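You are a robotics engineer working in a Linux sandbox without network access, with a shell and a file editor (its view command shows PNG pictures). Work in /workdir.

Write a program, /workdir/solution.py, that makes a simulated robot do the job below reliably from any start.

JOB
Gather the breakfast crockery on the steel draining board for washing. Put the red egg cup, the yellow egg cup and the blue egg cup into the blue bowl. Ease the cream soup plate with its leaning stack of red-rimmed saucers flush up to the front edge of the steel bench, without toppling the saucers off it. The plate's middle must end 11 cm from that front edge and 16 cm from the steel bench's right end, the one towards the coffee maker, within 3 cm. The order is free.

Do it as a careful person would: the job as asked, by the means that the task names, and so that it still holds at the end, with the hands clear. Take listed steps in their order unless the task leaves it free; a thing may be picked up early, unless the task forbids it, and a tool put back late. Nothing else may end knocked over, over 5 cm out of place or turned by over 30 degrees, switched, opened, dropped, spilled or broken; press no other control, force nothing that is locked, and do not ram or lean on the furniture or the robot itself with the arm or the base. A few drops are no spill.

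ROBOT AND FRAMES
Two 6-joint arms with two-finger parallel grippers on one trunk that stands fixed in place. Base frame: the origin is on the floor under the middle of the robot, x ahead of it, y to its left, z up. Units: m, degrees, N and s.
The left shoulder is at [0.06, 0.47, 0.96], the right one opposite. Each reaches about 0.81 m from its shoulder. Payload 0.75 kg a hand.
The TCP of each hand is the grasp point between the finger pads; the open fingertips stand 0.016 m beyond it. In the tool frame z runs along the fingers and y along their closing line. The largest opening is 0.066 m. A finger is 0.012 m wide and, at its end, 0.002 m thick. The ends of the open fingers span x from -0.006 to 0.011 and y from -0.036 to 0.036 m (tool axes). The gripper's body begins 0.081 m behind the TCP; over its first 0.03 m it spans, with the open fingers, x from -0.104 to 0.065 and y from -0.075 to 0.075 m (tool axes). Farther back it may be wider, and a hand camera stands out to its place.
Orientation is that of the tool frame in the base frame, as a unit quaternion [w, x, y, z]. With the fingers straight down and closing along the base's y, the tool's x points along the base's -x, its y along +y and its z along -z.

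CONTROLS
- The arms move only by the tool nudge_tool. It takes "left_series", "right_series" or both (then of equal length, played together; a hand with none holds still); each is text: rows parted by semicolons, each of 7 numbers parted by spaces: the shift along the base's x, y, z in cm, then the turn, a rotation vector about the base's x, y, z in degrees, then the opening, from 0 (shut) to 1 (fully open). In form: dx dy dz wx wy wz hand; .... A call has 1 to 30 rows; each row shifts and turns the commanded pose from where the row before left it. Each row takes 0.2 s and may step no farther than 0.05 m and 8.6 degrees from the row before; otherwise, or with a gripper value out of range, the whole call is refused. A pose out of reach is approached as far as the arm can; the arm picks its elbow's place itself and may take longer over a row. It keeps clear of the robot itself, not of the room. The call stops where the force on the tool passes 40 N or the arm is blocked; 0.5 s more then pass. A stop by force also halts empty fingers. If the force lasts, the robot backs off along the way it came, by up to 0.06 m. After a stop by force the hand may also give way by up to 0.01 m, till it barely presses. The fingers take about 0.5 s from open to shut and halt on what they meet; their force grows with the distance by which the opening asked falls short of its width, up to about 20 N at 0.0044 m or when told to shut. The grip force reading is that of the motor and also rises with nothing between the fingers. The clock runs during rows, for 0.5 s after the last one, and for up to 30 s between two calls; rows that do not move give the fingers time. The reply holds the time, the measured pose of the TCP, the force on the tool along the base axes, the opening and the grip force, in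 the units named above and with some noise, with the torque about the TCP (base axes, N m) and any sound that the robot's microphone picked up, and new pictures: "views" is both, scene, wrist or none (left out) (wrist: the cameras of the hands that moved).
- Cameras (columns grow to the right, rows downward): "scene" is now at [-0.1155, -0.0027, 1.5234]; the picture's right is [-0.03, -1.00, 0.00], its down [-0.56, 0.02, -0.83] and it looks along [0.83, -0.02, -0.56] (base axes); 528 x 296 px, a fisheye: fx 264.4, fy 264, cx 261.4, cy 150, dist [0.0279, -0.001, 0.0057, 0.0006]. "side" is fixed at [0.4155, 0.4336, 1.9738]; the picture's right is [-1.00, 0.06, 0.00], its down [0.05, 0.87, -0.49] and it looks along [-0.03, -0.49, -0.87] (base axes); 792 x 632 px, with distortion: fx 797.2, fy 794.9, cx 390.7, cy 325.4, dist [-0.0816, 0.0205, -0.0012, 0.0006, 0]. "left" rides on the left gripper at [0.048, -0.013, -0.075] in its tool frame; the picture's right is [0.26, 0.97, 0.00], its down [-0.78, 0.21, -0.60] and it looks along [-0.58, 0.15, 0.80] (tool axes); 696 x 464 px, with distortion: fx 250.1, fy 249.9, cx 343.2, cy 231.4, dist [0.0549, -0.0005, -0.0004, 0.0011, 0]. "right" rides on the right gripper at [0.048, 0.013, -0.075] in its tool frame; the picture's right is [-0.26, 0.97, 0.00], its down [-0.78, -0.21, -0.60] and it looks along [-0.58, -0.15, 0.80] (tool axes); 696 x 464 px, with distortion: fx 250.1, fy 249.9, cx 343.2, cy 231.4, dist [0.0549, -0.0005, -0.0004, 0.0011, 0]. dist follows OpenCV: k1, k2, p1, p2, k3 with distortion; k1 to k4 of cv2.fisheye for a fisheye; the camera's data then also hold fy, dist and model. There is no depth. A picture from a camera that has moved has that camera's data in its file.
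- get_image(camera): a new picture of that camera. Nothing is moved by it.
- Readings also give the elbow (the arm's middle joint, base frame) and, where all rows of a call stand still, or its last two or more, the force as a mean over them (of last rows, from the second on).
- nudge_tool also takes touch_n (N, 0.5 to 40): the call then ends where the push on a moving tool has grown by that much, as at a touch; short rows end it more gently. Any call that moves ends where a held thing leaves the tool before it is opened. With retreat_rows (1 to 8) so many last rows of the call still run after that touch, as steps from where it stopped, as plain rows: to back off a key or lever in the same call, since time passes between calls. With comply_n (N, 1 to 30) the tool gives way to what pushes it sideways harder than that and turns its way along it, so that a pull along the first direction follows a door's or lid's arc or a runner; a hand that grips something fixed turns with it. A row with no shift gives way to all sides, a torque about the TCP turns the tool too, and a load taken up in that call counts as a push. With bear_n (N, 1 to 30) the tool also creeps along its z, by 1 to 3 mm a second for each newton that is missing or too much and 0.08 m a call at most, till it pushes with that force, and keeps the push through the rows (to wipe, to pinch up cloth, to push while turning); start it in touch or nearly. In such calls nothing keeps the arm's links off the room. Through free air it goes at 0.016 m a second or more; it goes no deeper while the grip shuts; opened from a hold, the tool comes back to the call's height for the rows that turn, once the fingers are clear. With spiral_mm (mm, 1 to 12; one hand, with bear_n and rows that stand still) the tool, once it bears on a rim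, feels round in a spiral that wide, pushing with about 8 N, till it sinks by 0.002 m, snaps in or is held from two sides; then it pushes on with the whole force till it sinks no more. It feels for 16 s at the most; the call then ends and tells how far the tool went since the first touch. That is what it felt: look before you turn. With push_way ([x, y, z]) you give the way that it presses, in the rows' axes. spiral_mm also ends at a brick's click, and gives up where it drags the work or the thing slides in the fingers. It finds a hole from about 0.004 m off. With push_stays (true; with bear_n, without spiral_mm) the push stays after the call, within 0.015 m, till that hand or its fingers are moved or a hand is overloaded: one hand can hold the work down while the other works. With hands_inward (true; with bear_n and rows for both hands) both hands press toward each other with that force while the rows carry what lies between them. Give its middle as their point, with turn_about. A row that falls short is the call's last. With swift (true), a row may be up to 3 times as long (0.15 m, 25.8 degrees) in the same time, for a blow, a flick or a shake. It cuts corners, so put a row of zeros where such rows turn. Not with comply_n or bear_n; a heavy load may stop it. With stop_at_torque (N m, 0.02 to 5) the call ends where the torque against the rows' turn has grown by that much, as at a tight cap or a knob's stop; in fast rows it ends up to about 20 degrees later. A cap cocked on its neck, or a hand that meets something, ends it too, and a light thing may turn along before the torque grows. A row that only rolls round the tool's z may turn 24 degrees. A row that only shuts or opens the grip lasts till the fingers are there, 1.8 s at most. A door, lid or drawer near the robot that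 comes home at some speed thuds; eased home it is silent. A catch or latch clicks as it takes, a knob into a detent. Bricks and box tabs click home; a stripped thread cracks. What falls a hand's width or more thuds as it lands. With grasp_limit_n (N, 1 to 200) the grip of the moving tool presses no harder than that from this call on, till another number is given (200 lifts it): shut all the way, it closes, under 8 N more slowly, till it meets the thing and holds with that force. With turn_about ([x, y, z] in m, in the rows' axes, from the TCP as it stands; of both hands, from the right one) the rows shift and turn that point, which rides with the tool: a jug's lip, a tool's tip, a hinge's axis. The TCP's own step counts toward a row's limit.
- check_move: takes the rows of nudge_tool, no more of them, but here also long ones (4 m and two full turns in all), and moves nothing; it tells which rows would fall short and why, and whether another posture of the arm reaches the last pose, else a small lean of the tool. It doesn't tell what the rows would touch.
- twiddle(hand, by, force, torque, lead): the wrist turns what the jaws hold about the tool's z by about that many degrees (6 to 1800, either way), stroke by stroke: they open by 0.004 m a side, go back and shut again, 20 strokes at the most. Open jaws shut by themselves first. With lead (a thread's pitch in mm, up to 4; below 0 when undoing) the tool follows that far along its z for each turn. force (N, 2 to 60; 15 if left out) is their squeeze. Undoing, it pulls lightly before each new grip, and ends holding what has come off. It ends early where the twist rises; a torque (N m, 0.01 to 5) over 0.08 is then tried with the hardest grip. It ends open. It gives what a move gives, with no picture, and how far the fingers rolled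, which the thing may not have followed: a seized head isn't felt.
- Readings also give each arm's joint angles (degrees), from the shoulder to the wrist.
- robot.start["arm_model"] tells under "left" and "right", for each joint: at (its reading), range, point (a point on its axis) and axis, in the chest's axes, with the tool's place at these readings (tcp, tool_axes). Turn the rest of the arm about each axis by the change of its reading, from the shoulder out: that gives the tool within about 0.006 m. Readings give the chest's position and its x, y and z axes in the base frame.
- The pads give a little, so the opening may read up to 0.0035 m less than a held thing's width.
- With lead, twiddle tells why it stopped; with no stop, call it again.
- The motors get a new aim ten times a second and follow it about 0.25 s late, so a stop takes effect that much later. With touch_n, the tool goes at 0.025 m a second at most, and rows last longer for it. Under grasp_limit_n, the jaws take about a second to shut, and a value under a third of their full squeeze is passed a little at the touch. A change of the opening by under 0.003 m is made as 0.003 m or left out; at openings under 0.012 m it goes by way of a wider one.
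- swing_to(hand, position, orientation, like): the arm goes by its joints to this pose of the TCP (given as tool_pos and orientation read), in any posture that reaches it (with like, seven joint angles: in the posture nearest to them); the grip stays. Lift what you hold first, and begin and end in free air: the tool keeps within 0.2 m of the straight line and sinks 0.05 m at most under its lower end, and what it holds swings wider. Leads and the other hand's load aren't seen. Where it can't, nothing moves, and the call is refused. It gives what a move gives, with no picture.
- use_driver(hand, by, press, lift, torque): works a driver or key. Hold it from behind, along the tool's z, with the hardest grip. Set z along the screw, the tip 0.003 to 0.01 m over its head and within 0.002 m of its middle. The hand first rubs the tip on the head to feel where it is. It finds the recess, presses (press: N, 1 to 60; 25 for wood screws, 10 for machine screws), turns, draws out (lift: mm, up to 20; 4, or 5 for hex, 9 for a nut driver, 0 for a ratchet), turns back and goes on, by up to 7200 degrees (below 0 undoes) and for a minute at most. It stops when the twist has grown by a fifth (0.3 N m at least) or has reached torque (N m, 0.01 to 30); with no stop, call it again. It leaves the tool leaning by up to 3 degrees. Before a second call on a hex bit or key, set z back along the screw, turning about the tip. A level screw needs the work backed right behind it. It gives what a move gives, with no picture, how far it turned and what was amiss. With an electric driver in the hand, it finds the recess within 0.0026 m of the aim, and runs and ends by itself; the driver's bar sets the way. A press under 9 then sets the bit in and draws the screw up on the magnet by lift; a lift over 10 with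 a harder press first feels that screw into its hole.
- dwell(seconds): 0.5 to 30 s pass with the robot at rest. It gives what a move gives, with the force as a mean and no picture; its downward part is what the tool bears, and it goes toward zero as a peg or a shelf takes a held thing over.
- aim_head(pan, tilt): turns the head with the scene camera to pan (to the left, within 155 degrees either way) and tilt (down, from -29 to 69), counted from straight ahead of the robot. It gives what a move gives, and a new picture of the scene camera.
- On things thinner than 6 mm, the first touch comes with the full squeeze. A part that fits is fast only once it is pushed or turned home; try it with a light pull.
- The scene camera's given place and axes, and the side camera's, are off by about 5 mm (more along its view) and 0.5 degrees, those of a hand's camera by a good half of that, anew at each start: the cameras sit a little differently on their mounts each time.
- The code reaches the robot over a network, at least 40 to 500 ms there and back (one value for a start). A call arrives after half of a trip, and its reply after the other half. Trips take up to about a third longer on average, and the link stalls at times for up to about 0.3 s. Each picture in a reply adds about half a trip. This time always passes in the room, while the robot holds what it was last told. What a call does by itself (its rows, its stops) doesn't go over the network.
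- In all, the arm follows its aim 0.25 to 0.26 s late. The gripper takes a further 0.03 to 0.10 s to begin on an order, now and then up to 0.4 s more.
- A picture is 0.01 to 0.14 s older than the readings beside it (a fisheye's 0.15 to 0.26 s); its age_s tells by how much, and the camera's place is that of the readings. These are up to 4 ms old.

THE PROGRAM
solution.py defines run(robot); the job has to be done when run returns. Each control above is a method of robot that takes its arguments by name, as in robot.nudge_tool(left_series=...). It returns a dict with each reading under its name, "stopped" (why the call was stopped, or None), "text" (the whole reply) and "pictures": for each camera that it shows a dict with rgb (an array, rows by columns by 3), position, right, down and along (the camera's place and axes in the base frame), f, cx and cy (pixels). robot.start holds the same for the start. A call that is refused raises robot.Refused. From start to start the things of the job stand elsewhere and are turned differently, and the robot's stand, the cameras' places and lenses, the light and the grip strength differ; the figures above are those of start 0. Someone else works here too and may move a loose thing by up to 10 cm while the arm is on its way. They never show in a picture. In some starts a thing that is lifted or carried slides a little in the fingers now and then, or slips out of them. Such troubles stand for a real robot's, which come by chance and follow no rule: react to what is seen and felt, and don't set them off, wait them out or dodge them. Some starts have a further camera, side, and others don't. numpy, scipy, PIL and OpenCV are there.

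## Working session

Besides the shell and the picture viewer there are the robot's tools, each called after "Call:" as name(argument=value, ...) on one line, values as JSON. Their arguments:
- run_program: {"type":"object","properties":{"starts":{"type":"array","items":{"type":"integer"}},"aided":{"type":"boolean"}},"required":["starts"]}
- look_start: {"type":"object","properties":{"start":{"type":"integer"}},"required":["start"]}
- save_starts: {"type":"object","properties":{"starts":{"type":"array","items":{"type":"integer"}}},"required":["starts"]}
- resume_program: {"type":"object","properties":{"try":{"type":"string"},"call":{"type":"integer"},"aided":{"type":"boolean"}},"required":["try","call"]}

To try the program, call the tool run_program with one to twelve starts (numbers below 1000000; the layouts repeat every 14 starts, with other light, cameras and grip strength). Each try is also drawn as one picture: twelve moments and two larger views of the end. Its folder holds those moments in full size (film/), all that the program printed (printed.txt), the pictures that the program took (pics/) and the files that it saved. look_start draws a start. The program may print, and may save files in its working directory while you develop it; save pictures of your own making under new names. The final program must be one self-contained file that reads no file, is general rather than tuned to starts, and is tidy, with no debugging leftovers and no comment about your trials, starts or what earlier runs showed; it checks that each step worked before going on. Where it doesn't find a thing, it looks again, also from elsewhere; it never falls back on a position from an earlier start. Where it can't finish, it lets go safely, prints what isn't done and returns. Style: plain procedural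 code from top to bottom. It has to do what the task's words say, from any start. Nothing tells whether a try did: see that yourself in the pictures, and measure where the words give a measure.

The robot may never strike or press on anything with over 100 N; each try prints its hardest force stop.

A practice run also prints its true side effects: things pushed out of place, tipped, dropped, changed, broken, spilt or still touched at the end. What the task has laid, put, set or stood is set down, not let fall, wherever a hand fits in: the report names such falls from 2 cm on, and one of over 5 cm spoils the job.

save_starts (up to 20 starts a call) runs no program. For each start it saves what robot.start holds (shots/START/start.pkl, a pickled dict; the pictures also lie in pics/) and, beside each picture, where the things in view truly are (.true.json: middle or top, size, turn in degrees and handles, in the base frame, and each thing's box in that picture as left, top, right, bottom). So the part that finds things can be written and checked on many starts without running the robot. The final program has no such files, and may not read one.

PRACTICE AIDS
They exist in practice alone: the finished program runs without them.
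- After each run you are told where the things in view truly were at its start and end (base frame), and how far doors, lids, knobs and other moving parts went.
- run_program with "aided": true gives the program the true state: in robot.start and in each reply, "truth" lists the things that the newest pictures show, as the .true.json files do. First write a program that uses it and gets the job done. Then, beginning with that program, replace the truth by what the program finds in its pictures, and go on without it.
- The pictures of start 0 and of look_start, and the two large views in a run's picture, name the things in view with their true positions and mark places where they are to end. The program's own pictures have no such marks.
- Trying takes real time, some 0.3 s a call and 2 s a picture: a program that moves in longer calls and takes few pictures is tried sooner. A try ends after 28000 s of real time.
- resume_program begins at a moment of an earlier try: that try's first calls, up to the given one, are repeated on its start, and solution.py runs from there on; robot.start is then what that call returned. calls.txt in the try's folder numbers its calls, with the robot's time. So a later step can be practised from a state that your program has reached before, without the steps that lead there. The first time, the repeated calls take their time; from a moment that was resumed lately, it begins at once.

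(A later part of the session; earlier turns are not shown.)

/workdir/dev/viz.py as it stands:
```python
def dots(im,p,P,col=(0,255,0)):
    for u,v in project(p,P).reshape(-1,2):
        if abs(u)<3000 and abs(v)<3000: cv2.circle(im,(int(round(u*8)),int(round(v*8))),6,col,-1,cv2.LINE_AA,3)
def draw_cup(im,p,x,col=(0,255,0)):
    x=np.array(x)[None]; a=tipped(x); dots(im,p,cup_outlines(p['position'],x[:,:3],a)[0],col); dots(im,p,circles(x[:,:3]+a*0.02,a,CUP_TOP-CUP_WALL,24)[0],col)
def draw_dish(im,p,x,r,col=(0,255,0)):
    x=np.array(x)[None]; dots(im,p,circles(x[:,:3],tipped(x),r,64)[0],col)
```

```bash
cd /workdir/dev; cat p_see.py
```

```text
# ---------------------------------------------------------------- vision

CUP_TOP, CUP_FOOT, CUP_HEIGHT, CUP_WALL = 0.0225, 0.0195, 0.040, 0.0034
# A ring is an edge in the pattern: its radius, its depth under the rim, and a weight, above 0 if paler inside.
BOWL = SimpleNamespace(name="bowl", radius=0.069, height=0.063, outside="blue", rings=[(0.0660, 0.0, 1.0)])
PLATE = SimpleNamespace(name="plate", radius=0.105, height=0.040, outside=None,
                        rings=[(0.105, 0.0, 1.0), (0.097, 0.003, -0.5), (0.0905, 0.0075, 0.5)])
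FINGER_EDGES = np.array([[[0.005, 0.035, 0.016], [0.014, 0.046, -0.015]], [[0.005, 0.033, 0.016], [-0.005, 0.033, 0.016]],
                         [[-0.005, 0.033, 0.016], [-0.011, 0.033, -0.030]]])
FINGER_BODY = np.array([0.003, 0.038, -0.005])
HUES = {"red": 2.0, "yellow": 50.0, "blue": 222.0}
SATURATIONS = {"red": (0.25, 0.5), "yellow": (0.3, 0.55), "blue": (0.08, 0.3)}


def unit(vectors):
    return vectors / np.maximum(np.linalg.norm(vectors, axis=-1, keepdims=True), 1e-9)


def ramp(values, low, high):
    return np.clip((values - low) / (high - low), 0.0, 1.0)


def project(picture, points):
    """Pixels of base-frame points; those behind the camera land far outside the picture."""
    local = (points - picture["position"]) @ np.array([picture["right"], picture["down"], picture["along"]]).T
    depth, k = np.maximum(local[..., 2], 1e-3), picture["dist"]
    x, y = local[..., 0] / depth, local[..., 1] / depth
    r2 = x * x + y * y + 1e-12
    if picture["model"] == "fisheye":
        angle = np.arctan(np.sqrt(r2))
        scale = angle * np.polyval([k[3], k[2], k[1], k[0], 1.0], angle ** 2) / np.sqrt(r2)
        x, y = x * scale, y * scale
    else:
        r2 = np.minimum(r2, 4.0)
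        scale = np.polyval([k[4], k[1], k[0], 1.0], r2)
        x, y = (x * scale + 2 * k[2] * x * y + k[3] * (r2 + 2 * x * x),
                y * scale + 2 * k[3] * x * y + k[2] * (r2 + 2 * y * y))
    pixels = np.stack([picture["f"] * x + picture["cx"], picture["fy"] * y + picture["cy"]], axis=-1)
    return np.where(local[..., 2:] > 1e-3, np.clip(pixels, -9000, 9000), -9000)


def sample(image, pixels):
    count = pixels.size // 2
    maps = np.pad(pixels.reshape(count, 2).astype(np.float32), ((0, -count % 256), (0, 0))).reshape(-1, 256, 2)
    values = cv2.remap(image, maps, None, cv2.INTER_LINEAR, borderMode=cv2.BORDER_REPLICATE)
    return values.reshape(maps.size // 2, -1)[:count].reshape(pixels.shape[:-1] + image.shape[2:])


def in_view(picture, pixels):
    rows, columns = picture["rgb"].shape[:2]
    return (pixels >= 2).all(axis=-1) & (pixels[..., 0] < columns - 2) & (pixels[..., 1] < rows - 2)


def smooth(picture):
    return cv2.GaussianBlur(picture["rgb"].astype(np.float32), (0, 0), 0.7)


def colour_map(picture, colour):
    """From 0 to 1, how much each pixel has the colour of that egg cup."""
    hue, saturation, value = cv2.split(cv2.cvtColor(smooth(picture), cv2.COLOR_RGB2HSV))
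    off = np.abs((hue - HUES[colour] + 180) % 360 - 180)
    return ramp(off, 24, 12) * ramp(saturation, *SATURATIONS[colour]) * ramp(value * saturation, 4, 14)


def cross_axes(axis):
    first = unit(np.cross(axis, [0.37, 0.91, 0.19]))
    return first, np.cross(axis, first)


def circles(centres, axes, radius, count=48):
    """Points and tangents of one circle for each centre and axis."""
    first, second = (v[:, None] for v in cross_axes(axes))
    angle = np.linspace(0, 2 * np.pi, count, endpoint=False)[:, None]
    return (centres[:, None] + radius * (first * np.cos(angle) + second * np.sin(angle)),
            second * np.cos(angle) - first * np.sin(angle))


def cup_outlines(eye, centres, axes):
    """Points and tangents of the outline of a cup, for each centre and axis (foot to mouth)."""
    sight = eye - centres
    above = (sight * axes).sum(axis=1, keepdims=True)
    aside = sight - above * axes
    near = unit(aside)[:, None]
    side = np.cross(axes[:, None], near)
    flare = (CUP_TOP - CUP_FOOT) / CUP_HEIGHT
    cone = (CUP_TOP + CUP_FOOT) / 2 + flare * above
    graze = np.arccos(np.clip(cone / np.linalg.norm(aside, axis=1, keepdims=True), -0.999, 0.999))
    arc, run = (np.arange(16) + 0.5) / 8 - 1, (np.arange(6) + 0.5) / 6 - 0.5
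    front, back = graze * arc, np.pi + (np.pi - graze) * arc
    end = np.where(above > 0, 0.5, -0.5) * np.ones(16)
    angle = np.hstack([back, front, graze * np.ones(6), -graze * np.ones(6)])[..., None]
    level = np.hstack([end, -end, np.tile(run, (len(centres), 2))])[..., None] * CUP_HEIGHT
    outward = near * np.cos(angle) + side * np.sin(angle)
    points = centres[:, None] + level * axes[:, None] + ((CUP_TOP + CUP_FOOT) / 2 + flare * level) * outward
    tangents = side * np.cos(angle) - near * np.sin(angle)
    tangents[:, 32:] = axes[:, None] + flare * outward[:, 32:]
    return points, tangents


def across_edge(picture, centres, points, tangents, gap):
    """Pixels just inside and just outside an outline, and which of them are in the picture."""
    pixels = project(picture, points)
    normal = unit(project(picture, points + 5e-4 * tangents) - pixels)[..., ::-1] * [1, -1]
    inward = project(picture, points + 0.05 * (centres - points)) - pixels
    normal *= np.sign((normal * inward).sum(axis=-1, keepdims=True))
    return pixels + gap * normal, pixels - gap * normal, in_view(picture, pixels)


def best_fit(score, seeds, spread, gaps):
    """Climb from the best seeds to the parameters that score highest, judging ever finer edges."""
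    random = np.random.default_rng(0)
    crowd, spread = np.asarray(seeds, float), np.asarray(spread, float)
    for gap in gaps:
        marks = np.concatenate([score(part, gap) for part in np.array_split(crowd, len(crowd) // 3000 + 1)])
        order = np.argsort(-marks)[:12]
        leaders = crowd[order]
        crowd = np.vstack([leaders, np.repeat(leaders, 40, axis=0)
                           + spread * random.normal(size=(40 * len(leaders), len(spread)))])
        spread = spread * 0.72
    return leaders[0], marks[order[0]]


def grid(*ranges):
    return np.stack(np.meshgrid(*ranges, indexing="ij"), axis=-1).reshape(-1, len(ranges))


def span(middle, half, step):
    return middle + np.arange(-round(half / step), round(half / step) + 1) * step


def tipped(poses):
    """Axes that are tipped from upright by the vectors in columns 3 and 4."""
    return Rotation.from_rotvec(np.column_stack([-poses[:, 4], poses[:, 3], np.zeros(len(poses))])).apply(UP)


def contrast(inner, outer):
    return np.linalg.norm(inner - outer, axis=-1) / (np.linalg.norm(inner + outer, axis=-1) / 2 + 25)


def brighter(first, second):
    return np.maximum(np.tanh(2.5 * np.log((first[..., :3].sum(axis=-1) + 40) / (second[..., :3].sum(axis=-1) + 40))), 0)


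def cup_scorer(picture, colour):
    """Scores cup poses (centre, tip) by edges along the outline and the mouth with the colour inside."""
    tint = colour_map(picture, colour)
    image = np.dstack([smooth(picture), tint])

    def score(poses, gap):
        centres, axes = poses[:, :3], tipped(poses)
        points, tangents = cup_outlines(picture["position"], centres, axes)
        inner, outer, shown = across_edge(picture, centres[:, None], points, tangents, gap)
        inner, outer = sample(image, inner), sample(image, outer)
        edge = np.tanh(2.5 * contrast(inner[..., :3], outer[..., :3]))
        edge *= np.maximum(1 - outer[..., 3], brighter(inner, outer))
        inside = sample(tint, project(picture, points + 0.15 * (centres[:, None] - points)))
        outline = (shown * edge * (inside + inner[..., 3]) / 2).mean(axis=1)
        mouths = centres + axes * CUP_HEIGHT / 2
        inner, outer, shown = across_edge(picture, mouths[:, None], *circles(mouths, axes, CUP_TOP - CUP_WALL, 24), gap)
        inner, outer = sample(image, inner), sample(image, outer)
        facing = ((picture["position"] - mouths) * axes).sum(axis=1) > 0
        mouth = facing * (shown * outer[..., 3] * brighter(outer, inner)).mean(axis=1)
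        filled = sample(tint, project(picture, (points + centres[:, None]) / 2)).mean(axis=1)
        return (outline + 0.5 * mouth) * (0.3 + 0.7 * filled)

    return score


def mouth_scorer(picture, colour):
    """Scores poses (centre, tip) of a cup's mouth alone, preferring a level one."""
    image = np.dstack([smooth(picture), colour_map(picture, colour)])

    def score(poses, gap):
        mouths, axes = poses[:, :3], tipped(poses)
        inner, outer, shown = across_edge(picture, mouths[:, None], *circles(mouths, axes, CUP_TOP, 32), gap)
        inner, outer = sample(image, inner), sample(image, outer)
        rim = shown * inner[..., 3] * (1 - outer[..., 3])
        inner, outer, shown = across_edge(picture, mouths[:, None], *circles(mouths, axes, CUP_TOP - CUP_WALL, 32), gap)
        inner, outer = sample(image, inner), sample(image, outer)
        lip = shown * outer[..., 3] * brighter(outer, inner)
        return (rim + lip).mean(axis=1) - 0.15 * (poses[:, 3:] ** 2).sum(axis=1)

    return score


def dish_scorer(picture, dish, rings):
    """Scores poses (rim's centre, tip) of a dish by the edges along its rings."""
    image = np.log(smooth(picture)[..., 0] + 12)
    tint = colour_map(picture, dish.outside) if dish.outside else np.zeros_like(image)

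    def score(poses, gap):
        axes, total = tipped(poses), 0.0
        for radius, depth, weight in rings:
            centres = poses[:, :3] - depth * axes
            inner, outer, shown = across_edge(picture, centres[:, None], *circles(centres, axes, radius), gap)
            edge = np.tanh(1.5 * (sample(image, inner) - sample(image, outer)))
            if dish.outside:
                edge *= (1 - sample(tint, inner)) * (0.3 + 0.7 * sample(tint, outer))
            total = total + weight * (shown * edge).sum(axis=1) / np.maximum(shown.sum(axis=1), 30)
        return total

    return score


def top_view(picture, origin, yaw, ahead, left):
    """Log brightness of the bench's plane on a grid along and across the heading yaw."""
    points = origin + ahead[:, None, None] * heading(yaw) + left[None, :, None] * heading(yaw + 90)
    pixels = project(picture, points)
    return np.where(in_view(picture, pixels), np.log(sample(smooth(picture), pixels).mean(axis=-1) + 8), np.nan)


def find_corner(picture):
    """The bench's front right corner and the yaw of its depth direction, or None."""
    origin, ahead, front = BENCH_Z * UP, np.arange(0.10, 0.60, 0.001), (0.0, None, None)
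    for yaw in span(0, 10, 0.5):
        view = top_view(picture, origin, yaw, ahead, np.arange(-0.15, 0.35, 0.005))
        rise = np.quantile(np.nan_to_num(view[:-10] - view[10:]), 0.3, axis=1)
        strong = np.flatnonzero(rise > 0.13)
        if len(strong):
            first = max(strong[-1] - 12, 0)
            peak = first + np.argmax(rise[first:strong[-1] + 1])
            front = max(front, (ahead[peak] + 0.05 * rise[peak], ahead[peak], yaw))
    if front[1] is None:
        return None
    _, depth, yaw = front
    left = np.arange(-0.65, 0.10, 0.001)
    view = top_view(picture, origin, yaw, depth + np.arange(0.08, 0.36, 0.005), left)
    profile = np.median(np.nan_to_num(view, nan=np.nanmedian(view)), axis=0)
    places = np.arange(60, len(left) - 30)
    board, gap, steel = (np.array([profile[k + a:k + b].mean() for k in places])
                         for a, b in ((-55, -40), (-24, -8), (0, 25)))
    marks = np.minimum(board - gap, 3 * (steel - gap)) + 0.3 * (board - steel)
    if marks.max() < 0.4:
        return None
    around = places[np.argmax(marks)] + np.arange(-10, 11)
    end = left[around[np.argmax(profile[around + 4] - profile[around - 4])]]
    return origin + (depth - 0.005) * heading(yaw) + (end + 0.007) * heading(yaw + 90), yaw



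def upright(centres):
    return np.column_stack([centres, np.zeros((len(centres), 2))])


def dish_from_afar(picture, dish, places):
    """The centre of a dish's rim in the scene picture and its score, searched over these places."""
    pose, mark = best_fit(dish_scorer(picture, dish, dish.rings[:1]), upright(places + dish.height * UP),
                          [0.003, 0.003, 0, 0, 0], [1.8, 1.5, 1.3, 1.3, 1.3])
    return pose[:3], mark


def cup_from_afar(picture, colour, places):
    """The centre of a cup in the scene picture and its score, searched over these places."""
    pose, mark = best_fit(cup_scorer(picture, colour), upright(places + CUP_HEIGHT / 2 * UP),
                          [0.003, 0.003, 0, 0, 0], [1.8, 1.5, 1.3, 1.3])
    return pose[:3], mark


def dish_from_close(picture, dish, guess, reach):
    """The centre of a dish's rim in a hand's picture and its score, within reach of the guess."""
    step = max(0.003, reach / 24)
    seeds = upright(grid(span(guess[0], reach, step), span(guess[1], reach, step), span(guess[2], 0.012, 0.004)))
    pose, mark = best_fit(dish_scorer(picture, dish, dish.rings), seeds, [0.002, 0.002, 0.002, 0.03, 0.03],
                          [1300 * step, 4, 3, 3, 2, 2, 2, 2])
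    return pose[:3], mark


def cup_from_close(picture, colour, centres, tips=((0.0, 0.0),), scorer=cup_scorer):
    """The pose of a cup in a hand's picture and its score, searched over these centres and tips."""
    pixels = project(picture, centres)
    centres = centres[in_view(picture, pixels) & (sample(colour_map(picture, colour), pixels) > 0.3)]
    if not len(centres):
        return np.zeros(5), 0.0
    seeds = np.vstack([upright(centres) + [0, 0, 0, *tip] for tip in tips])
    seeds = np.random.default_rng(0).permutation(seeds)[:9000]
    score = scorer(picture, colour)
    pose, _ = best_fit(score, seeds, [0.003, 0.003, 0.003, 0.06, 0.06], [5, 4, 3, 3, 2, 2])
    return best_fit(score, [pose], [0.001, 0.001, 0.001, 0.04, 0.04], [2, 2, 1.5, 1.5, 1.5, 1.5])


def camera_offset(picture, position, tool):
    """By how much a hand's camera sits off its given place (tool axes), from the outline of the open fingers."""
    image = smooth(picture)
    share = np.linspace(0.08, 0.92, 12)[:, None]
    edges = [(start * side, end * side) for side in (np.ones(3), np.array([1, -1, 1])) for start, end in FINGER_EDGES]
    points = np.vstack([start + share * (end - start) for start, end in edges]) @ tool.T + position
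    tangents = unit(np.repeat([end - start for start, end in edges], len(share), axis=0)) @ tool.T
    bodies = np.repeat([FINGER_BODY, FINGER_BODY * [1, -1, 1]], len(points) // 2, axis=0) @ tool.T + position

    def score(offsets, gap):
        shifts = (offsets @ tool.T)[:, None]
        inner, outer, _ = across_edge(picture, bodies - shifts, points - shifts, tangents, gap)
        inner, outer = sample(image, inner), sample(image, outer)
        return (np.tanh(2.5 * contrast(inner, outer)) + brighter(outer, inner)).mean(axis=1) / 2

    return best_fit(score, grid(*[span(0, 0.014, 0.002)] * 3), [0.001] * 3, [4, 3, 2, 2, 1.5, 1.5, 1.5])
```

```bash
cd /workdir/dev; cat p_job.py; cat hook.py
```

```text
# ---------------------------------------------------------------- finding things

def flat(vectors):
    return np.linalg.norm(vectors[..., :2], axis=-1)


def at_height(point, z):
    return np.array([point[0], point[1], z])


def on_bench(job, depth, left):
    """Places given by their distances from the bench's front edge and right end."""
    return job.corner + np.multiply.outer(depth, heading(job.yaw)) + np.multiply.outer(left, heading(job.yaw + 90))


def shows_in_bowl(picture, colour, rim):
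    """Whether a patch of that cup's colour is seen through the bowl's mouth."""
    offsets = grid(span(0, 0.056, 0.004), span(0, 0.056, 0.004), [0.0])
    pixels = project(picture, rim + offsets[flat(offsets) < 0.056])
    return np.sort(sample(colour_map(picture, colour), pixels))[-20:].mean() > 0.7


def read_scene(job, picture):
    """Note where the bench's corner, the plate, the bowl and the cups are. True if all of them show."""
    found = find_corner(picture)
    if found is None:
        return False
    job.corner, job.yaw = found
    places = on_bench(job, *grid(np.arange(0.015, 0.44, 0.006), np.arange(0.015, 0.50, 0.006)).T)
    for dish in (PLATE, BOWL):
        rim, mark = dish_from_afar(picture, dish, places)
        if mark < 0.25:
            return False
        job.rims[dish.name] = rim
        places = places[flat(places - rim) > dish.radius + 0.008]
    job.gathered = [colour for colour in HUES
                    if colour in job.filling or shows_in_bowl(picture, colour, job.rims["bowl"])]
    job.cups = {}
    for colour in HUES:
        if colour not in job.gathered:
            centre, mark = cup_from_afar(picture, colour, places)
            if mark > 0.3:
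                job.cups[colour] = centre
    return len(job.gathered) + len(job.cups) == len(HUES)


def survey(job):
    """With both arms out of the way, look the bench over, from several aims of the head if need be."""
    for hand in PARKING:
        park(job, hand)
    for pan, tilt in HEAD_AIMS:
        job.now = job.robot.aim_head(pan=pan, tilt=tilt)
        if read_scene(job, look(job, "scene")):
            return
    if len(job.rims) < 2:
        raise Setback("the bench with the plate and the bowl is not to be seen")


def sight_dish(job, picture, dish):
    """Update the place of a dish from a hand's picture; returns how far off it was."""
    guess = job.rims[dish.name]
    fits = [dish_from_close(picture, dish, at_height(guess, BENCH_Z + dish.height), reach) for reach in (0.036, 0.13)]
    rim, mark = max(fits, key=lambda fit: fit[1])
    if mark < 0.2:
        raise Setback("the %s is not where it was" % dish.name)
    job.rims[dish.name] = rim
    return flat(rim - guess)


def sight_cup(job, hand, colour):
    """Update the place of a cup on the bench from a hand's picture; returns its axis."""
    picture, guess = look(job, hand), job.cups[colour]
    centres = grid(span(guess[0], 0.128, 0.004), span(guess[1], 0.128, 0.004),
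                   span(BENCH_Z + CUP_HEIGHT / 2, 0.016, 0.004))
    centres = centres[flat(centres - job.rims["bowl"]) > BOWL.radius - 0.01]
    pose, mark = cup_from_close(picture, colour, centres)
    if mark < 0.7:
        lying = [np.pi / 2 * heading(yaw)[:2] for yaw in range(0, 360, 30)]
        pose, mark = max((pose, mark), cup_from_close(picture, colour, centres, lying), key=lambda fit: fit[1])
    if mark < 0.45:
        raise Setback("the %s egg cup is not where it was" % colour)
    job.cups[colour] = pose[:3]
    return tipped(pose[None])[0]


def sight_load(job, hand, picture):
    """The centre and the axis of the held cup in the tool's frame."""
    position, tool = tool_pose(job, hand)
    centres = position - GRIP_DEPTH * UP + grid(*[span(0, 0.016, 0.004)] * 3)
    pose, mark = cup_from_close(picture, job.arms[hand].load, centres, grid(*[span(0, 0.3, 0.3)] * 2))
    if mark < 0.35:
        return -GRIP_DEPTH * UP @ tool, UP @ tool
    return (pose[:3] - position) @ tool, tipped(pose[None])[0] @ tool


def sight_filling(job, picture, colours):
    """Note how these cups stand in the bowl: their centres from the rim's centre, and their axes."""
    rim = job.rims["bowl"]
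    offsets = grid(span(0, 0.052, 0.004), span(0, 0.052, 0.004), span(0.004, 0.028, 0.004))
    for colour in colours:
        pose, mark = cup_from_close(picture, colour, rim + offsets[flat(offsets) < 0.052], scorer=mouth_scorer)
        job.filling.pop(colour, None)
        if mark > 0.5:
            axis = tipped(pose[None])[0]
            job.filling[colour] = pose[:3] - CUP_HEIGHT / 2 * axis - rim, axis


# ---------------------------------------------------------------- planning

def nearest_hand(job, point):
    return min(job.arms, key=lambda hand: flat(point - job.arms[hand].shoulder))


def easy_tilt(arm, position):
    """The least tilt of the fingers with which the arm gets there without stretching out."""
    for tilt in range(15, 45, 5):
        if overreach(arm, position, attitude(bearing(arm, position), tilt)) < -0.035:
            return tilt
    return 45


def obstacles(job, without=None):
    """What stands on and beside the board, as upright cylinders: centre of the top and radius."""
    standing = [(job.rims[dish.name], dish.radius) for dish in (PLATE, BOWL)]
    standing += [(centre + CUP_HEIGHT / 2 * UP, CUP_TOP) for colour, centre in job.cups.items() if colour != without]
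    return standing + [(on_bench(job, *COFFEE_MAKER[:2]) + UP, COFFEE_MAKER[2])]


def clearance(standing, position, tool):
    """The least gap between the open hand and the obstacles."""
    spheres = np.vstack([HAND_SPHERES, HAND_SPHERES * [1, -1, 1, 1]])
    centres = position + spheres[:, :3] @ tool.T
    return min((np.maximum(flat(centres - top) - radius, centres[:, 2] - top[2]) - spheres[:, 3]).min()
               for top, radius in standing)


def grasp_attitude(job, hand, grip, wanted_tilt, colour, yaws=None):
    """The attitude for gripping at that point that is in reach, clear of other things and near the wanted tilt."""
    arm, standing, options = job.arms[hand], obstacles(job, colour), []
    straight = bearing(arm, grip)
    for yaw in span(straight, 60, 10) if yaws is None else yaws:
        for tilt in range(0, 50, 5):
            tool = attitude(yaw, tilt)
            stretch = overreach(arm, grip, tool)
            if stretch < -0.008:
                cost = (abs(tilt - wanted_tilt) / 10 + abs((yaw - straight + 180) % 360 - 180) / 30
                        + 60 * max(0.0, stretch + 0.035) + 500 * max(0.0, 0.012 - clearance(standing, grip, tool)))
                options.append((cost, yaw, tilt))
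    if not options:
        raise Setback("the %s egg cup is out of reach" % colour)
    return min(options)[1:]


def free_place(job):
    """A place on the board with room around it that both arms reach well."""
    places = on_bench(job, *grid(np.arange(0.07, 0.20, 0.01), np.arange(0.08, 0.37, 0.01)).T)
    room = np.min([flat(places - top) - radius for top, radius in obstacles(job)], axis=0)
    reach = np.max([flat(places - arm.shoulder) for arm in job.arms.values()], axis=0)
    return places[np.argmax(4 * np.minimum(room, 0.08) - reach)]


def resting_heights(job, spots, shape):
    """For each spot, the height over the rim at which a body of these points meets the bowl or a cup in it."""
    points = spots[:, None] + shape
    floor = -np.interp(flat(points), *BOWL_WALL)
    for centre, axis in job.filling.values():
        for along in (-0.5, 0.0, 0.5):
            middle = centre + along * CUP_HEIGHT * axis
            top = middle[2] + CUP_TOP * flat(axis)
            floor = np.where(flat(points - middle) < CUP_TOP, np.maximum(floor, top), floor)
    return (floor - shape[:, 2]).max(axis=1)


def spot_in_bowl(job, hand, tool, offset, axis):
    """Where the TCP should let go, so that the cup sits deep in the bowl and leaves room for the others."""
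    arm, rim = job.arms[hand], job.rims["bowl"]
    ends = [(-0.5, CUP_FOOT), (-0.5, CUP_FOOT / 2), (0.5, CUP_TOP)]
    shape = [circles(along * CUP_HEIGHT * (tool @ axis)[None], (tool @ axis)[None], radius, 20)[0][0]
             for along, radius in ends]
    fingertips = (grid([-0.005, 0.005], [-0.028, 0.028], [0.016]) - offset) @ tool.T
    spots = grid(span(0, 0.04, 0.002), span(0, 0.04, 0.002), [0.0])
    spots = spots[flat(spots) < 0.04]
    spots[:, 2] = resting_heights(job, spots, np.vstack(shape + [fingertips]))
    wanted = SLOT_RADIUS * heading(bearing(arm, rim) + SLOTS[min(len(job.gathered), 2)])
    positions = rim + spots - tool @ offset
    cost = spots[:, 2] + 1.2 * flat(spots - wanted) + 5 * np.maximum(overreach(arm, positions, tool) + 0.004, 0)
    return positions[np.argmin(cost)]


# ---------------------------------------------------------------- handling

def rise(job, hand):
    """Up to carrying height, drawing back a little."""
    position = tool_pose(job, hand)[0]
    if position[2] < CARRY_Z - 0.01:
        back = heading(bearing(job.arms[hand], position))
        move(job, hand, position + (CARRY_Z - position[2]) * (UP - 0.3 * back), step=0.015)


def travel(job, hand, position, tool):
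    rise(job, hand)
    move(job, hand, position, tool)


def park(job, hand):
    if np.linalg.norm(tool_pose(job, hand)[0] - PARKING[hand]) > 0.03:
        travel(job, hand, PARKING[hand], attitude(bearing(job.arms[hand], PARKING[hand]), 0))


def pick_cup(job, hand, colour, wanted_tilt):
    """Close in on a cup in stages, looking at each, then grip it across its top and lift it."""
    arm = job.arms[hand]
    set_opening(job, hand, FULL_OPENING)
    stage = 0
    for _ in range(10):
        centre = job.cups[colour]
        grip = centre + GRIP_DEPTH * UP
        if stage == 0:
            grip[2] = BENCH_Z + CUP_HEIGHT / 2 + GRIP_DEPTH
        if stage < 2:
            yaw, tilt = grasp_attitude(job, hand, grip, wanted_tilt, colour)
        target = grip + APPROACH[stage] * (UP - 0.5 * heading(yaw))
        if stage == 0:
            travel(job, hand, target, attitude(yaw, tilt))
        else:
            move(job, hand, target, attitude(yaw, tilt), step=0.012, within=0.003)
        sight_cup(job, hand, colour)
        miss = job.cups[colour] + GRIP_DEPTH * UP - tool_pose(job, hand)[0]
        if stage == 2 and np.abs(miss).max() < 0.004:
            break
        stage = 0 if flat(job.cups[colour] - centre) > (0.04 if stage == 0 else 0.015) else min(stage + 1, 2)
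    else:
        raise Setback("the fingers do not come to lie around the %s egg cup" % colour)
    if not 0.033 < set_opening(job, hand, 0.0) < 0.05:
        raise Setback("the fingers missed the %s egg cup" % colour)
    arm.load, arm.level = colour, job.cups.pop(colour)[2]


def let_go(job, hand):
    job.arms[hand].load = None
    set_opening(job, hand, job.now[hand + "_grip_width"] + 0.012)
    rise(job, hand)


def set_on_bench(job, hand):
    """Stand the held cup on a free place of the board."""
    arm, place = job.arms[hand], free_place(job)
    position, tool = tool_pose(job, hand)
    tool = turn(np.radians(bearing(arm, place) - bearing(arm, position)) * UP) @ tool
    back = heading(bearing(arm, place))
    travel(job, hand, at_height(place, CARRY_Z - 0.03) - 0.015 * back, tool)
    offset, axis = sight_load(job, hand, look(job, hand))
    move(job, hand, at_height(place, arm.level) - tool @ offset, tool, step=0.008, within=0.003)
    let_go(job, hand)


def inspect_bowl(job, hand, colours):
    """Look into the bowl from above with the open hand."""
    arm, rim = job.arms[hand], job.rims["bowl"]
    yaw, tilt = bearing(arm, rim), easy_tilt(arm, rim)
    travel(job, hand, at_height(rim, CARRY_Z + 0.05) - 0.002 * tilt * heading(yaw), attitude(yaw, tilt))
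    set_opening(job, hand, FULL_OPENING)
    picture = look(job, hand)
    sight_dish(job, picture, BOWL)
    sight_filling(job, picture, colours)


def set_in_bowl(job, hand):
    """Carry the held cup over the bowl, lower it beside the others, let go and see that it is in."""
    arm, colour = job.arms[hand], job.arms[hand].load
    for _ in range(4):
        rim = job.rims["bowl"]
        yaw = bearing(arm, rim)
        tool = attitude(yaw, easy_tilt(arm, rim))
        hover = at_height(rim, CARRY_Z + 0.01) - 0.03 * heading(yaw)
        travel(job, hand, hover, tool)
        picture = look(job, hand)
        if sight_dish(job, picture, BOWL) < 0.025:
            break
    offset, axis = sight_load(job, hand, picture)
    target = spot_in_bowl(job, hand, tool, offset, axis)
    move(job, hand, target + (CARRY_Z - target[2]) * (UP - 0.15 * heading(yaw)), tool, step=0.012, within=0.004)
    picture = look(job, hand)
    if sight_dish(job, picture, BOWL) > 0.015:
        raise Setback("the bowl has been moved")
    target = spot_in_bowl(job, hand, tool, *sight_load(job, hand, picture))
    move(job, hand, target + 0.003 * UP, tool, step=0.008, within=0.003)
    let_go(job, hand)
    inspect_bowl(job, hand, job.gathered + [colour])


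def gather_cup(job):
    """Put the next cup into the bowl, or within reach of the arm that serves the bowl."""
    server = nearest_hand(job, job.rims["bowl"])
    colour = min(job.cups, key=lambda name: flat(job.cups[name] - job.arms[server].shoulder))
    if flat(job.cups[colour] - job.arms[server].shoulder) < PICKING_REACH:
        pick_cup(job, server, colour, easy_tilt(job.arms[server], job.rims["bowl"]))
        set_in_bowl(job, server)
    else:
        helper = nearest_hand(job, job.cups[colour])
        pick_cup(job, helper, colour, 20)
        set_on_bench(job, helper)


def plate_way(job):
    """The shift that takes the plate to its goal."""
    return at_height(on_bench(job, *PLATE_GOAL) - job.rims["plate"], 0.0)


def sight_hooked_plate(job, hand, pull, reach):
    """Update the plate's place from close by; returns the degrees by which it leans towards pull."""
    picture, side = look(job, hand), np.cross(UP, pull)
    pivot = PLATE_FOOT * pull - PLATE.height * UP
    shifts = grid(span(0, reach, 0.003), span(0, reach, 0.003), [0.0])
    seeds = [upright(job.rims["plate"] + pivot - turn(lean * side) @ pivot + shifts) + [0, 0, 0, *lean * pull[:2]]
             for lean in np.radians(np.arange(0, 30, 3))]
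    pose, mark = best_fit(dish_scorer(picture, PLATE, PLATE.rings), np.vstack(seeds) + [0, 0, 0, *job.level],
                          [0.0015, 0.0015, 0.001, 0.015, 0.015], [5, 4, 3, 3, 2, 2, 2])
    if mark < 0.4:
        raise Setback("the plate is not where it was")
    lean = (pose[3:] - job.level) @ pull[:2]
    job.rims["plate"] = pose[:3] - pivot + turn(lean * side) @ pivot
    job.last = pose, mark
    return np.degrees(lean)


def hook_plate(job, hand, pull):
    """Lower the shut fingertips inside the plate's wall until the plate just stirs."""
    arm = job.arms[hand]
    hook = job.rims["plate"] + HOOK_RADIUS * pull
    yaw = bearing(arm, hook) / 2
    tool = attitude(yaw, easy_tilt(arm, hook))
    set_opening(job, hand, FULL_OPENING)
    travel(job, hand, at_height(hook, CARRY_Z + 0.01) - 0.03 * heading(yaw), tool)
    if sight_dish(job, look(job, hand), PLATE) > 0.04:
        raise Setback("the plate has been moved")
    set_opening(job, hand, 0.0)
    for above in (0.03, 0.004):
        hook = job.rims["plate"] + HOOK_RADIUS * pull
        move(job, hand, hook + above * UP - FINGERTIP * tool[:, 2], tool, step=0.006, within=0.005)
        if sight_dish(job, look(job, hand), PLATE) > 0.012:
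            raise Setback("the plate has been moved")
    job.level = np.zeros(2)
    rim = job.rims["plate"]
    sight_hooked_plate(job, hand, pull, 0.003)
    job.level, job.rims["plate"] = job.last[0][3:], job.last[0][:3]
    for _ in range(14):
        send_rows(job, hand, [[0, 0, -0.1, 0, 0, 0, 0]] * 2)
        lean = sight_hooked_plate(job, hand, pull, 0.003)
        if lean > 2.5 or fingertip(job, hand)[2] < job.rims["plate"][2] - 0.018:
            return
    raise Setback("the fingertips do not get down into the plate")


def fingertip(job, hand):
    position, tool = tool_pose(job, hand)
    return position + FINGERTIP * tool[:, 2]


def slide_plate(job):
    """Hook the fingertips inside the plate's wall, on the goal's side, and draw it along the board."""
    way = plate_way(job)
    hand = nearest_hand(job, job.rims["plate"] + way / 2)
    hook_plate(job, hand, unit(way))
    goal, pull = job.rims["plate"] + way, unit(way)
    tool, height = tool_pose(job, hand)[1], fingertip(job, hand)[2] + 0.001
    for _ in range(10):
        rim = job.rims["plate"]
        rest = at_height(goal - rim, 0.0)
        if rest @ unit(way) < 0.004:
            break
        lead = flat(fingertip(job, hand) - rim)
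        if lead > PLATE.radius - 0.005:
            raise Setback("the fingertips slid out of the plate")
        pull = unit(unit(rest) * min(1.0, flat(rest) / 0.05) + 0.3 * unit(way))
        shift = pull * min(0.03, rest @ unit(way))
        move(job, hand, at_height(rim + lead * pull + shift, height) - FINGERTIP * tool[:, 2], tool, step=0.005, within=1)
        job.rims["plate"] = rim + shift
        lean = sight_hooked_plate(job, hand, pull, 0.021)
        height += 0.0004 * max(0.0, lean - 3)
    move(job, hand, tool_pose(job, hand)[0] + 0.03 * UP, step=0.006, within=1)


def recover(job):
    """After a setback: set down what is held, and draw the hands back, open."""
    for hand, arm in job.arms.items():
        if arm.load:
            set_on_bench(job, hand)
        rise(job, hand)


def run(robot):
    job = SimpleNamespace(robot=robot, now=robot.start, arms={hand: read_arm(robot.start, hand) for hand in PARKING},
                          rims={}, cups={}, gathered=[], filling={})
    for _ in range(ROUNDS):
        try:
            recover(job)
            survey(job)
            if job.cups:
                gather_cup(job)
            elif flat(plate_way(job)) > PLATE_TOLERANCE:
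                slide_plate(job)
            else:
                break
        except Setback as setback:
            print("Setback:", setback)
    recover(job)
    for hand in PARKING:
        park(job, hand)


# ---- development hooks
import pickle as _pk
np.set_printoptions(precision=0, suppress=True, linewidth=200)
_LOG = []; _T = {}; _V = open('verbose.txt', 'w')
def _say(*a): print(*a, file=_V, flush=True)
def _r(v): return (np.asarray(v, float) * 1000).round().astype(int)
def look(job, camera):
    r = job.robot.get_image(camera=camera); p = r['pictures'][camera]
    _T['t'] = r.get('truth') or []; _T['n'] = len(_LOG)
    _LOG.append(dict(cam=camera, pic=p, truth=_T['t'], fits=[], now={k: v for k, v in job.now.items() if k not in ('truth', 'pictures', 'arm_model')}))
    _say('  look', _T['n'], camera, ' '.join('%s%s%s' % (t['name'][:3], _r(t['centre']), '/%d' % t['tilt'] if t.get('tilt') else '') for t in _T['t'] if t['name'] in ('egg cup', 'bowl', 'soup plate') ))
    return p
def _near(name, c):
    ts = [np.array(t['centre']) for t in _T['t'] if t['name'] == name]
    return _r(c - min(ts, key=lambda t: np.linalg.norm(t - c))) if ts else ''
_cfc = cup_from_close
def cup_from_close(picture, colour, centres, tips=((0.0, 0.0),), scorer=cup_scorer):
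    x, m = _cfc(picture, colour, centres, tips, scorer); y = x.copy()
    if scorer is not cup_scorer: y[:3] -= 0.02 * tipped(x[None])[0]
    _LOG[-1]['fits'].append(('cup', colour, y, m))
    _say('    cup', colour, _r(y[:3]), np.degrees(x[3:]), '%.2f' % m, 'err', _near('egg cup', y[:3])); return x, m
_dfc = dish_from_close
def dish_from_close(picture, dish, guess, reach):
    x, m = _dfc(picture, dish, guess, reach)
    if reach > 0.1 and m < _LOG[-1]['fits'][-1][3] + 0.03: return x, m
    _LOG[-1]['fits'].append(('dish', dish.name, x, m))
    _say('    dish', dish.name, _r(x), '%.2f' % m, 'err', _near('bowl' if dish is BOWL else 'soup plate', x - UP * dish.height / 2)); return x, m
_shp = sight_hooked_plate
def sight_hooked_plate(job, hand, pull, reach):
    lean = _shp(job, hand, pull, reach); d = fingertip(job, hand) - job.rims['plate']
    _say('    hooked lean %.1f' % lean, _r(job.rims['plate']), 'mark %.2f' % job.last[1], 'tip r%.1f z%.1f' % (1000 * flat(d), 1000 * d[2]), _r(fingertip(job, hand))); return lean
_rs = read_scene
def read_scene(job, picture):
    ok = _rs(job, picture)
    _say('  scene', ok, _r(job.corner[:2]) if hasattr(job, 'corner') else None, {k: list(map(int, _r(v[:2]))) for k, v in {**job.rims, **job.cups}.items()}, job.gathered); return ok
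_st = stride
def stride(job, hand, position, tool, step):
    p0 = tool_pose(job, hand)[0]; ok = _st(job, hand, position, tool, step); p, R = tool_pose(job, hand)
    _say('  %s t%.0f to' % (hand[0], job.now['time']), _r(position), 'tilt%.0f' % np.degrees(np.arccos(-tool[2, 2])), 'err', _r(p - position), 'F%.0f' % np.linalg.norm(job.now[hand + '_contact_force']), 'w%.1f' % (1000 * job.now[hand + '_grip_width']), job.now['stopped'] or '', job.now.get('sound') or '')
    if job.now['stopped']: print('STOP', hand, job.now['time'], job.now['stopped'])
    return ok
def _wrap(name):
    f = globals()[name]
    def g(*a, **k):
        _say(name, *[x for x in a[1:] if isinstance(x, (str, int))])
        try: return f(*a, **k)
        except Setback as e: _say('  !!', e); raise
    globals()[name] = g
for _n in ('pick_cup', 'set_in_bowl', 'set_on_bench', 'slide_plate', 'let_go'): _wrap(_n)
_run = run
def run(robot):
    try: _run(robot)
    finally: _pk.dump(_LOG, open('log.pkl', 'wb'))
ROUNDS = 8
```

```bash
cd /workdir/dev; cat t12.py t13.py show.py mk.sh v.sh; ls ../runs; ls ../runs/*/log.pkl
```

```text
exec(open('p_head.py').read()+open('p_move.py').read()+open('p_see.py').read()+open('viz.py').read())
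import geo,time
from mont import mont
np.set_printoptions(precision=1,suppress=True,linewidth=160)
D=[]
for i in range(40):
  S=geo.start(i)
  for h in ('left','right'): D.append((i,h,S['pictures'][h],*tool_pose(SimpleNamespace(now=S),h)))
def fitall(): return [camera_offset(*d[2:]) for d in D]
_bf=best_fit
def evalat(F):
    global best_fit
    out=[]
    for d,f in zip(D,F):
        best_fit=lambda sc,seeds,spread,gaps:(None,sc(f[0]+grid(*[span(0,.0004,.0004)]*3),1.5).max())
        out.append(camera_offset(*d[2:])[1])
    best_fit=_bf; return np.mean(out)
ALL=D; D=ALL[1::2]
FINGER_EDGES[:]=np.array([[5.8,35,16,13,45.6,-15],[5.8,33,16,-4,33,16],[-4,33,16,-9,33,-30]]).reshape(3,2,3)/1000
for it in range(4):
    F=fitall(); O=np.array([f[0] for f in F])*1000; M=np.array([f[1] for f in F]); print('mean',O.mean(0),'sd',O.std(0),'score',M.mean(),np.sort(M)[:6]*100)
    for e in (2,0):
        base=FINGER_EDGES[e,1].copy(); r=[]; w=0.006 if it==0 else 0.0015
        for dv in grid(span(0,w,w/4),span(0,w/2,w/4),[0]): FINGER_EDGES[e,1]=base+dv; r.append((evalat(F[:16]),*dv))
        FINGER_EDGES[e,1]=base+max(r)[1:]
    for idx in [(0,0,0),(0,0,1),(2,0,0),(2,0,1)]:
        base=FINGER_EDGES[idx]; r=[]
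        for dv in (-.001,-.0004,0,.0004,.001): FINGER_EDGES[idx]=base+dv; r.append((evalat(F[:16]),dv))
        FINGER_EDGES[idx]=base+max(r)[1]
    FINGER_EDGES[1,0,0]=FINGER_EDGES[0,0,0]; FINGER_EDGES[1,1,0]=FINGER_EDGES[2,0,0]
    print((FINGER_EDGES*1000).reshape(3,6))
D=ALL
F=fitall(); O=np.array([f[0] for f in F])*1000; M=np.array([f[1] for f in F]); print('mean',O[::2].mean(0),O[1::2].mean(0),'sd',O.std(0),'score',M.mean(),np.sort(M)[:6]*100); print(O[[0,1,6,7,8,9]])
ims=[]
for k in list(np.argsort(M)[:3])+[1,7,int(np.argmax(np.linalg.norm(O,axis=1)))]:
    i,h,p,pos,R=D[k]; im=cv2.convertScaleAbs(p['rgb'][...,::-1],alpha=1.5); print(i,h,O[k],M[k])
    for s in(1,-1):
        for a,b in FINGER_EDGES*[1,s,1]: dots(im,p,pos+(a+np.linspace(0,1,8)[:,None]*(b-a)-F[k][0])@R.T,(0,255,0))
    ims.append(im[110:400,100:600])
mont(ims,3,'/workdir/m_a.png',1.05)
exec(open('p_head.py').read()+open('p_move.py').read()+open('p_see.py').read()+open('viz.py').read())
import geo
from mont import mont
np.set_printoptions(precision=1,suppress=True,linewidth=160)
FINGER_EDGES[:]=np.array([[5.8,35.8,16,13,46,-15],[5.8,33,16,-4,33,16],[-4,33,16,-16.1,35.6,-30]]).reshape(3,2,3)/1000
ims=[]
for i,h in ((7,'right'),(3,'left')):
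    S=geo.start(i); p=S['pictures'][h]; pos,R=tool_pose(SimpleNamespace(now=S),h); o,m=camera_offset(p,pos,R); print(o*1000,m,S[h+'_grip_width'])
    x0,y0,K=190,130,2.6; im=cv2.resize(cv2.convertScaleAbs(p['rgb'][y0:y0+260,x0:x0+320,::-1],alpha=1.5),None,fx=K,fy=K,interpolation=cv2.INTER_CUBIC)
    q=dict(p,f=p['f']*K,fy=p['fy']*K,cx=(p['cx']-x0+.5)*K-.5,cy=(p['cy']-y0+.5)*K-.5)
    for s in(1,-1):
        for a,b in FINGER_EDGES*[1,s,1]: dots(im,q,pos+(a+np.linspace(0,1,12)[:,None]*(b-a)-o)@R.T,(0,255,0))
    ims.append(im)
mont(ims,2,'/workdir/m_a.png',1)
import sys
exec(open('/workdir/dev/p_head.py').read()+open('/workdir/dev/p_move.py').read()+open('/workdir/dev/p_see.py').read()+open('/workdir/dev/viz.py').read())
import pickle,glob
from mont import mont
ims=[]
for a in sys.argv[3:]:
    run,ks=a.split(':'); L=pickle.load(open(glob.glob(f'/workdir/runs/{run}*/log.pkl')[0],'rb'))
    for k in ks.split(','):
        l=L[int(k)]; p=l['pic']; im=p['rgb'][...,::-1].copy()
        for kind,name,x,m in l['fits']:
            if kind=='cup': draw_cup(im,p,x)
            else: draw_dish(im,p,[*x,0,0],0.066 if name=='bowl' else 0.105,(255,0,255))
        im=im[:330,150:550] if l['cam']!='scene' else cv2.resize(cv2.convertScaleAbs(im[40:205,170:370],alpha=1.8),None,fx=2,fy=2,interpolation=cv2.INTER_CUBIC)
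        im=im.copy(); cv2.putText(im,f'{run}:{k}',(3,14),0,0.5,(0,255,255),1); ims.append(im)
mont(ims,int(sys.argv[1]),'/workdir/m_a.png',float(sys.argv[2]))
#!/bin/bash
cd /workdir/dev; cat p_head.py p_move.py p_see.py p_job.py "$@" > ../solution.py; python -m pyflakes ../solution.py 2>/dev/null; python -c "compile(open('../solution.py').read(),'s','exec')"; wc -l ../solution.py
#!/bin/bash
# plate part of a verbose log
awk '/^slide_plate/{p=1} p' /workdir/runs/$1/verbose.txt | grep -v 'to \[ 220  420\|to \[ 170 -330' | sed 's/egg\[[^]]*\]\(\/[0-9]*\)\?//g;s/bow\[[^]]*\]//;s/  */ /g' | awk '/^ look/{printf "%s",$0; next} {print}' | cut -c1-150
002_start0
003_start0
004_start10
004_start4
004_start6
005_start3
005_start4
007_start3
008_start0
009_start0
../runs/002_start0/log.pkl
../runs/004_start10/log.pkl
../runs/004_start4/log.pkl
../runs/004_start6/log.pkl
../runs/005_start3/log.pkl
../runs/005_start4/log.pkl
../runs/007_start3/log.pkl
../runs/008_start0/log.pkl
../runs/009_start0/log.pkl
```

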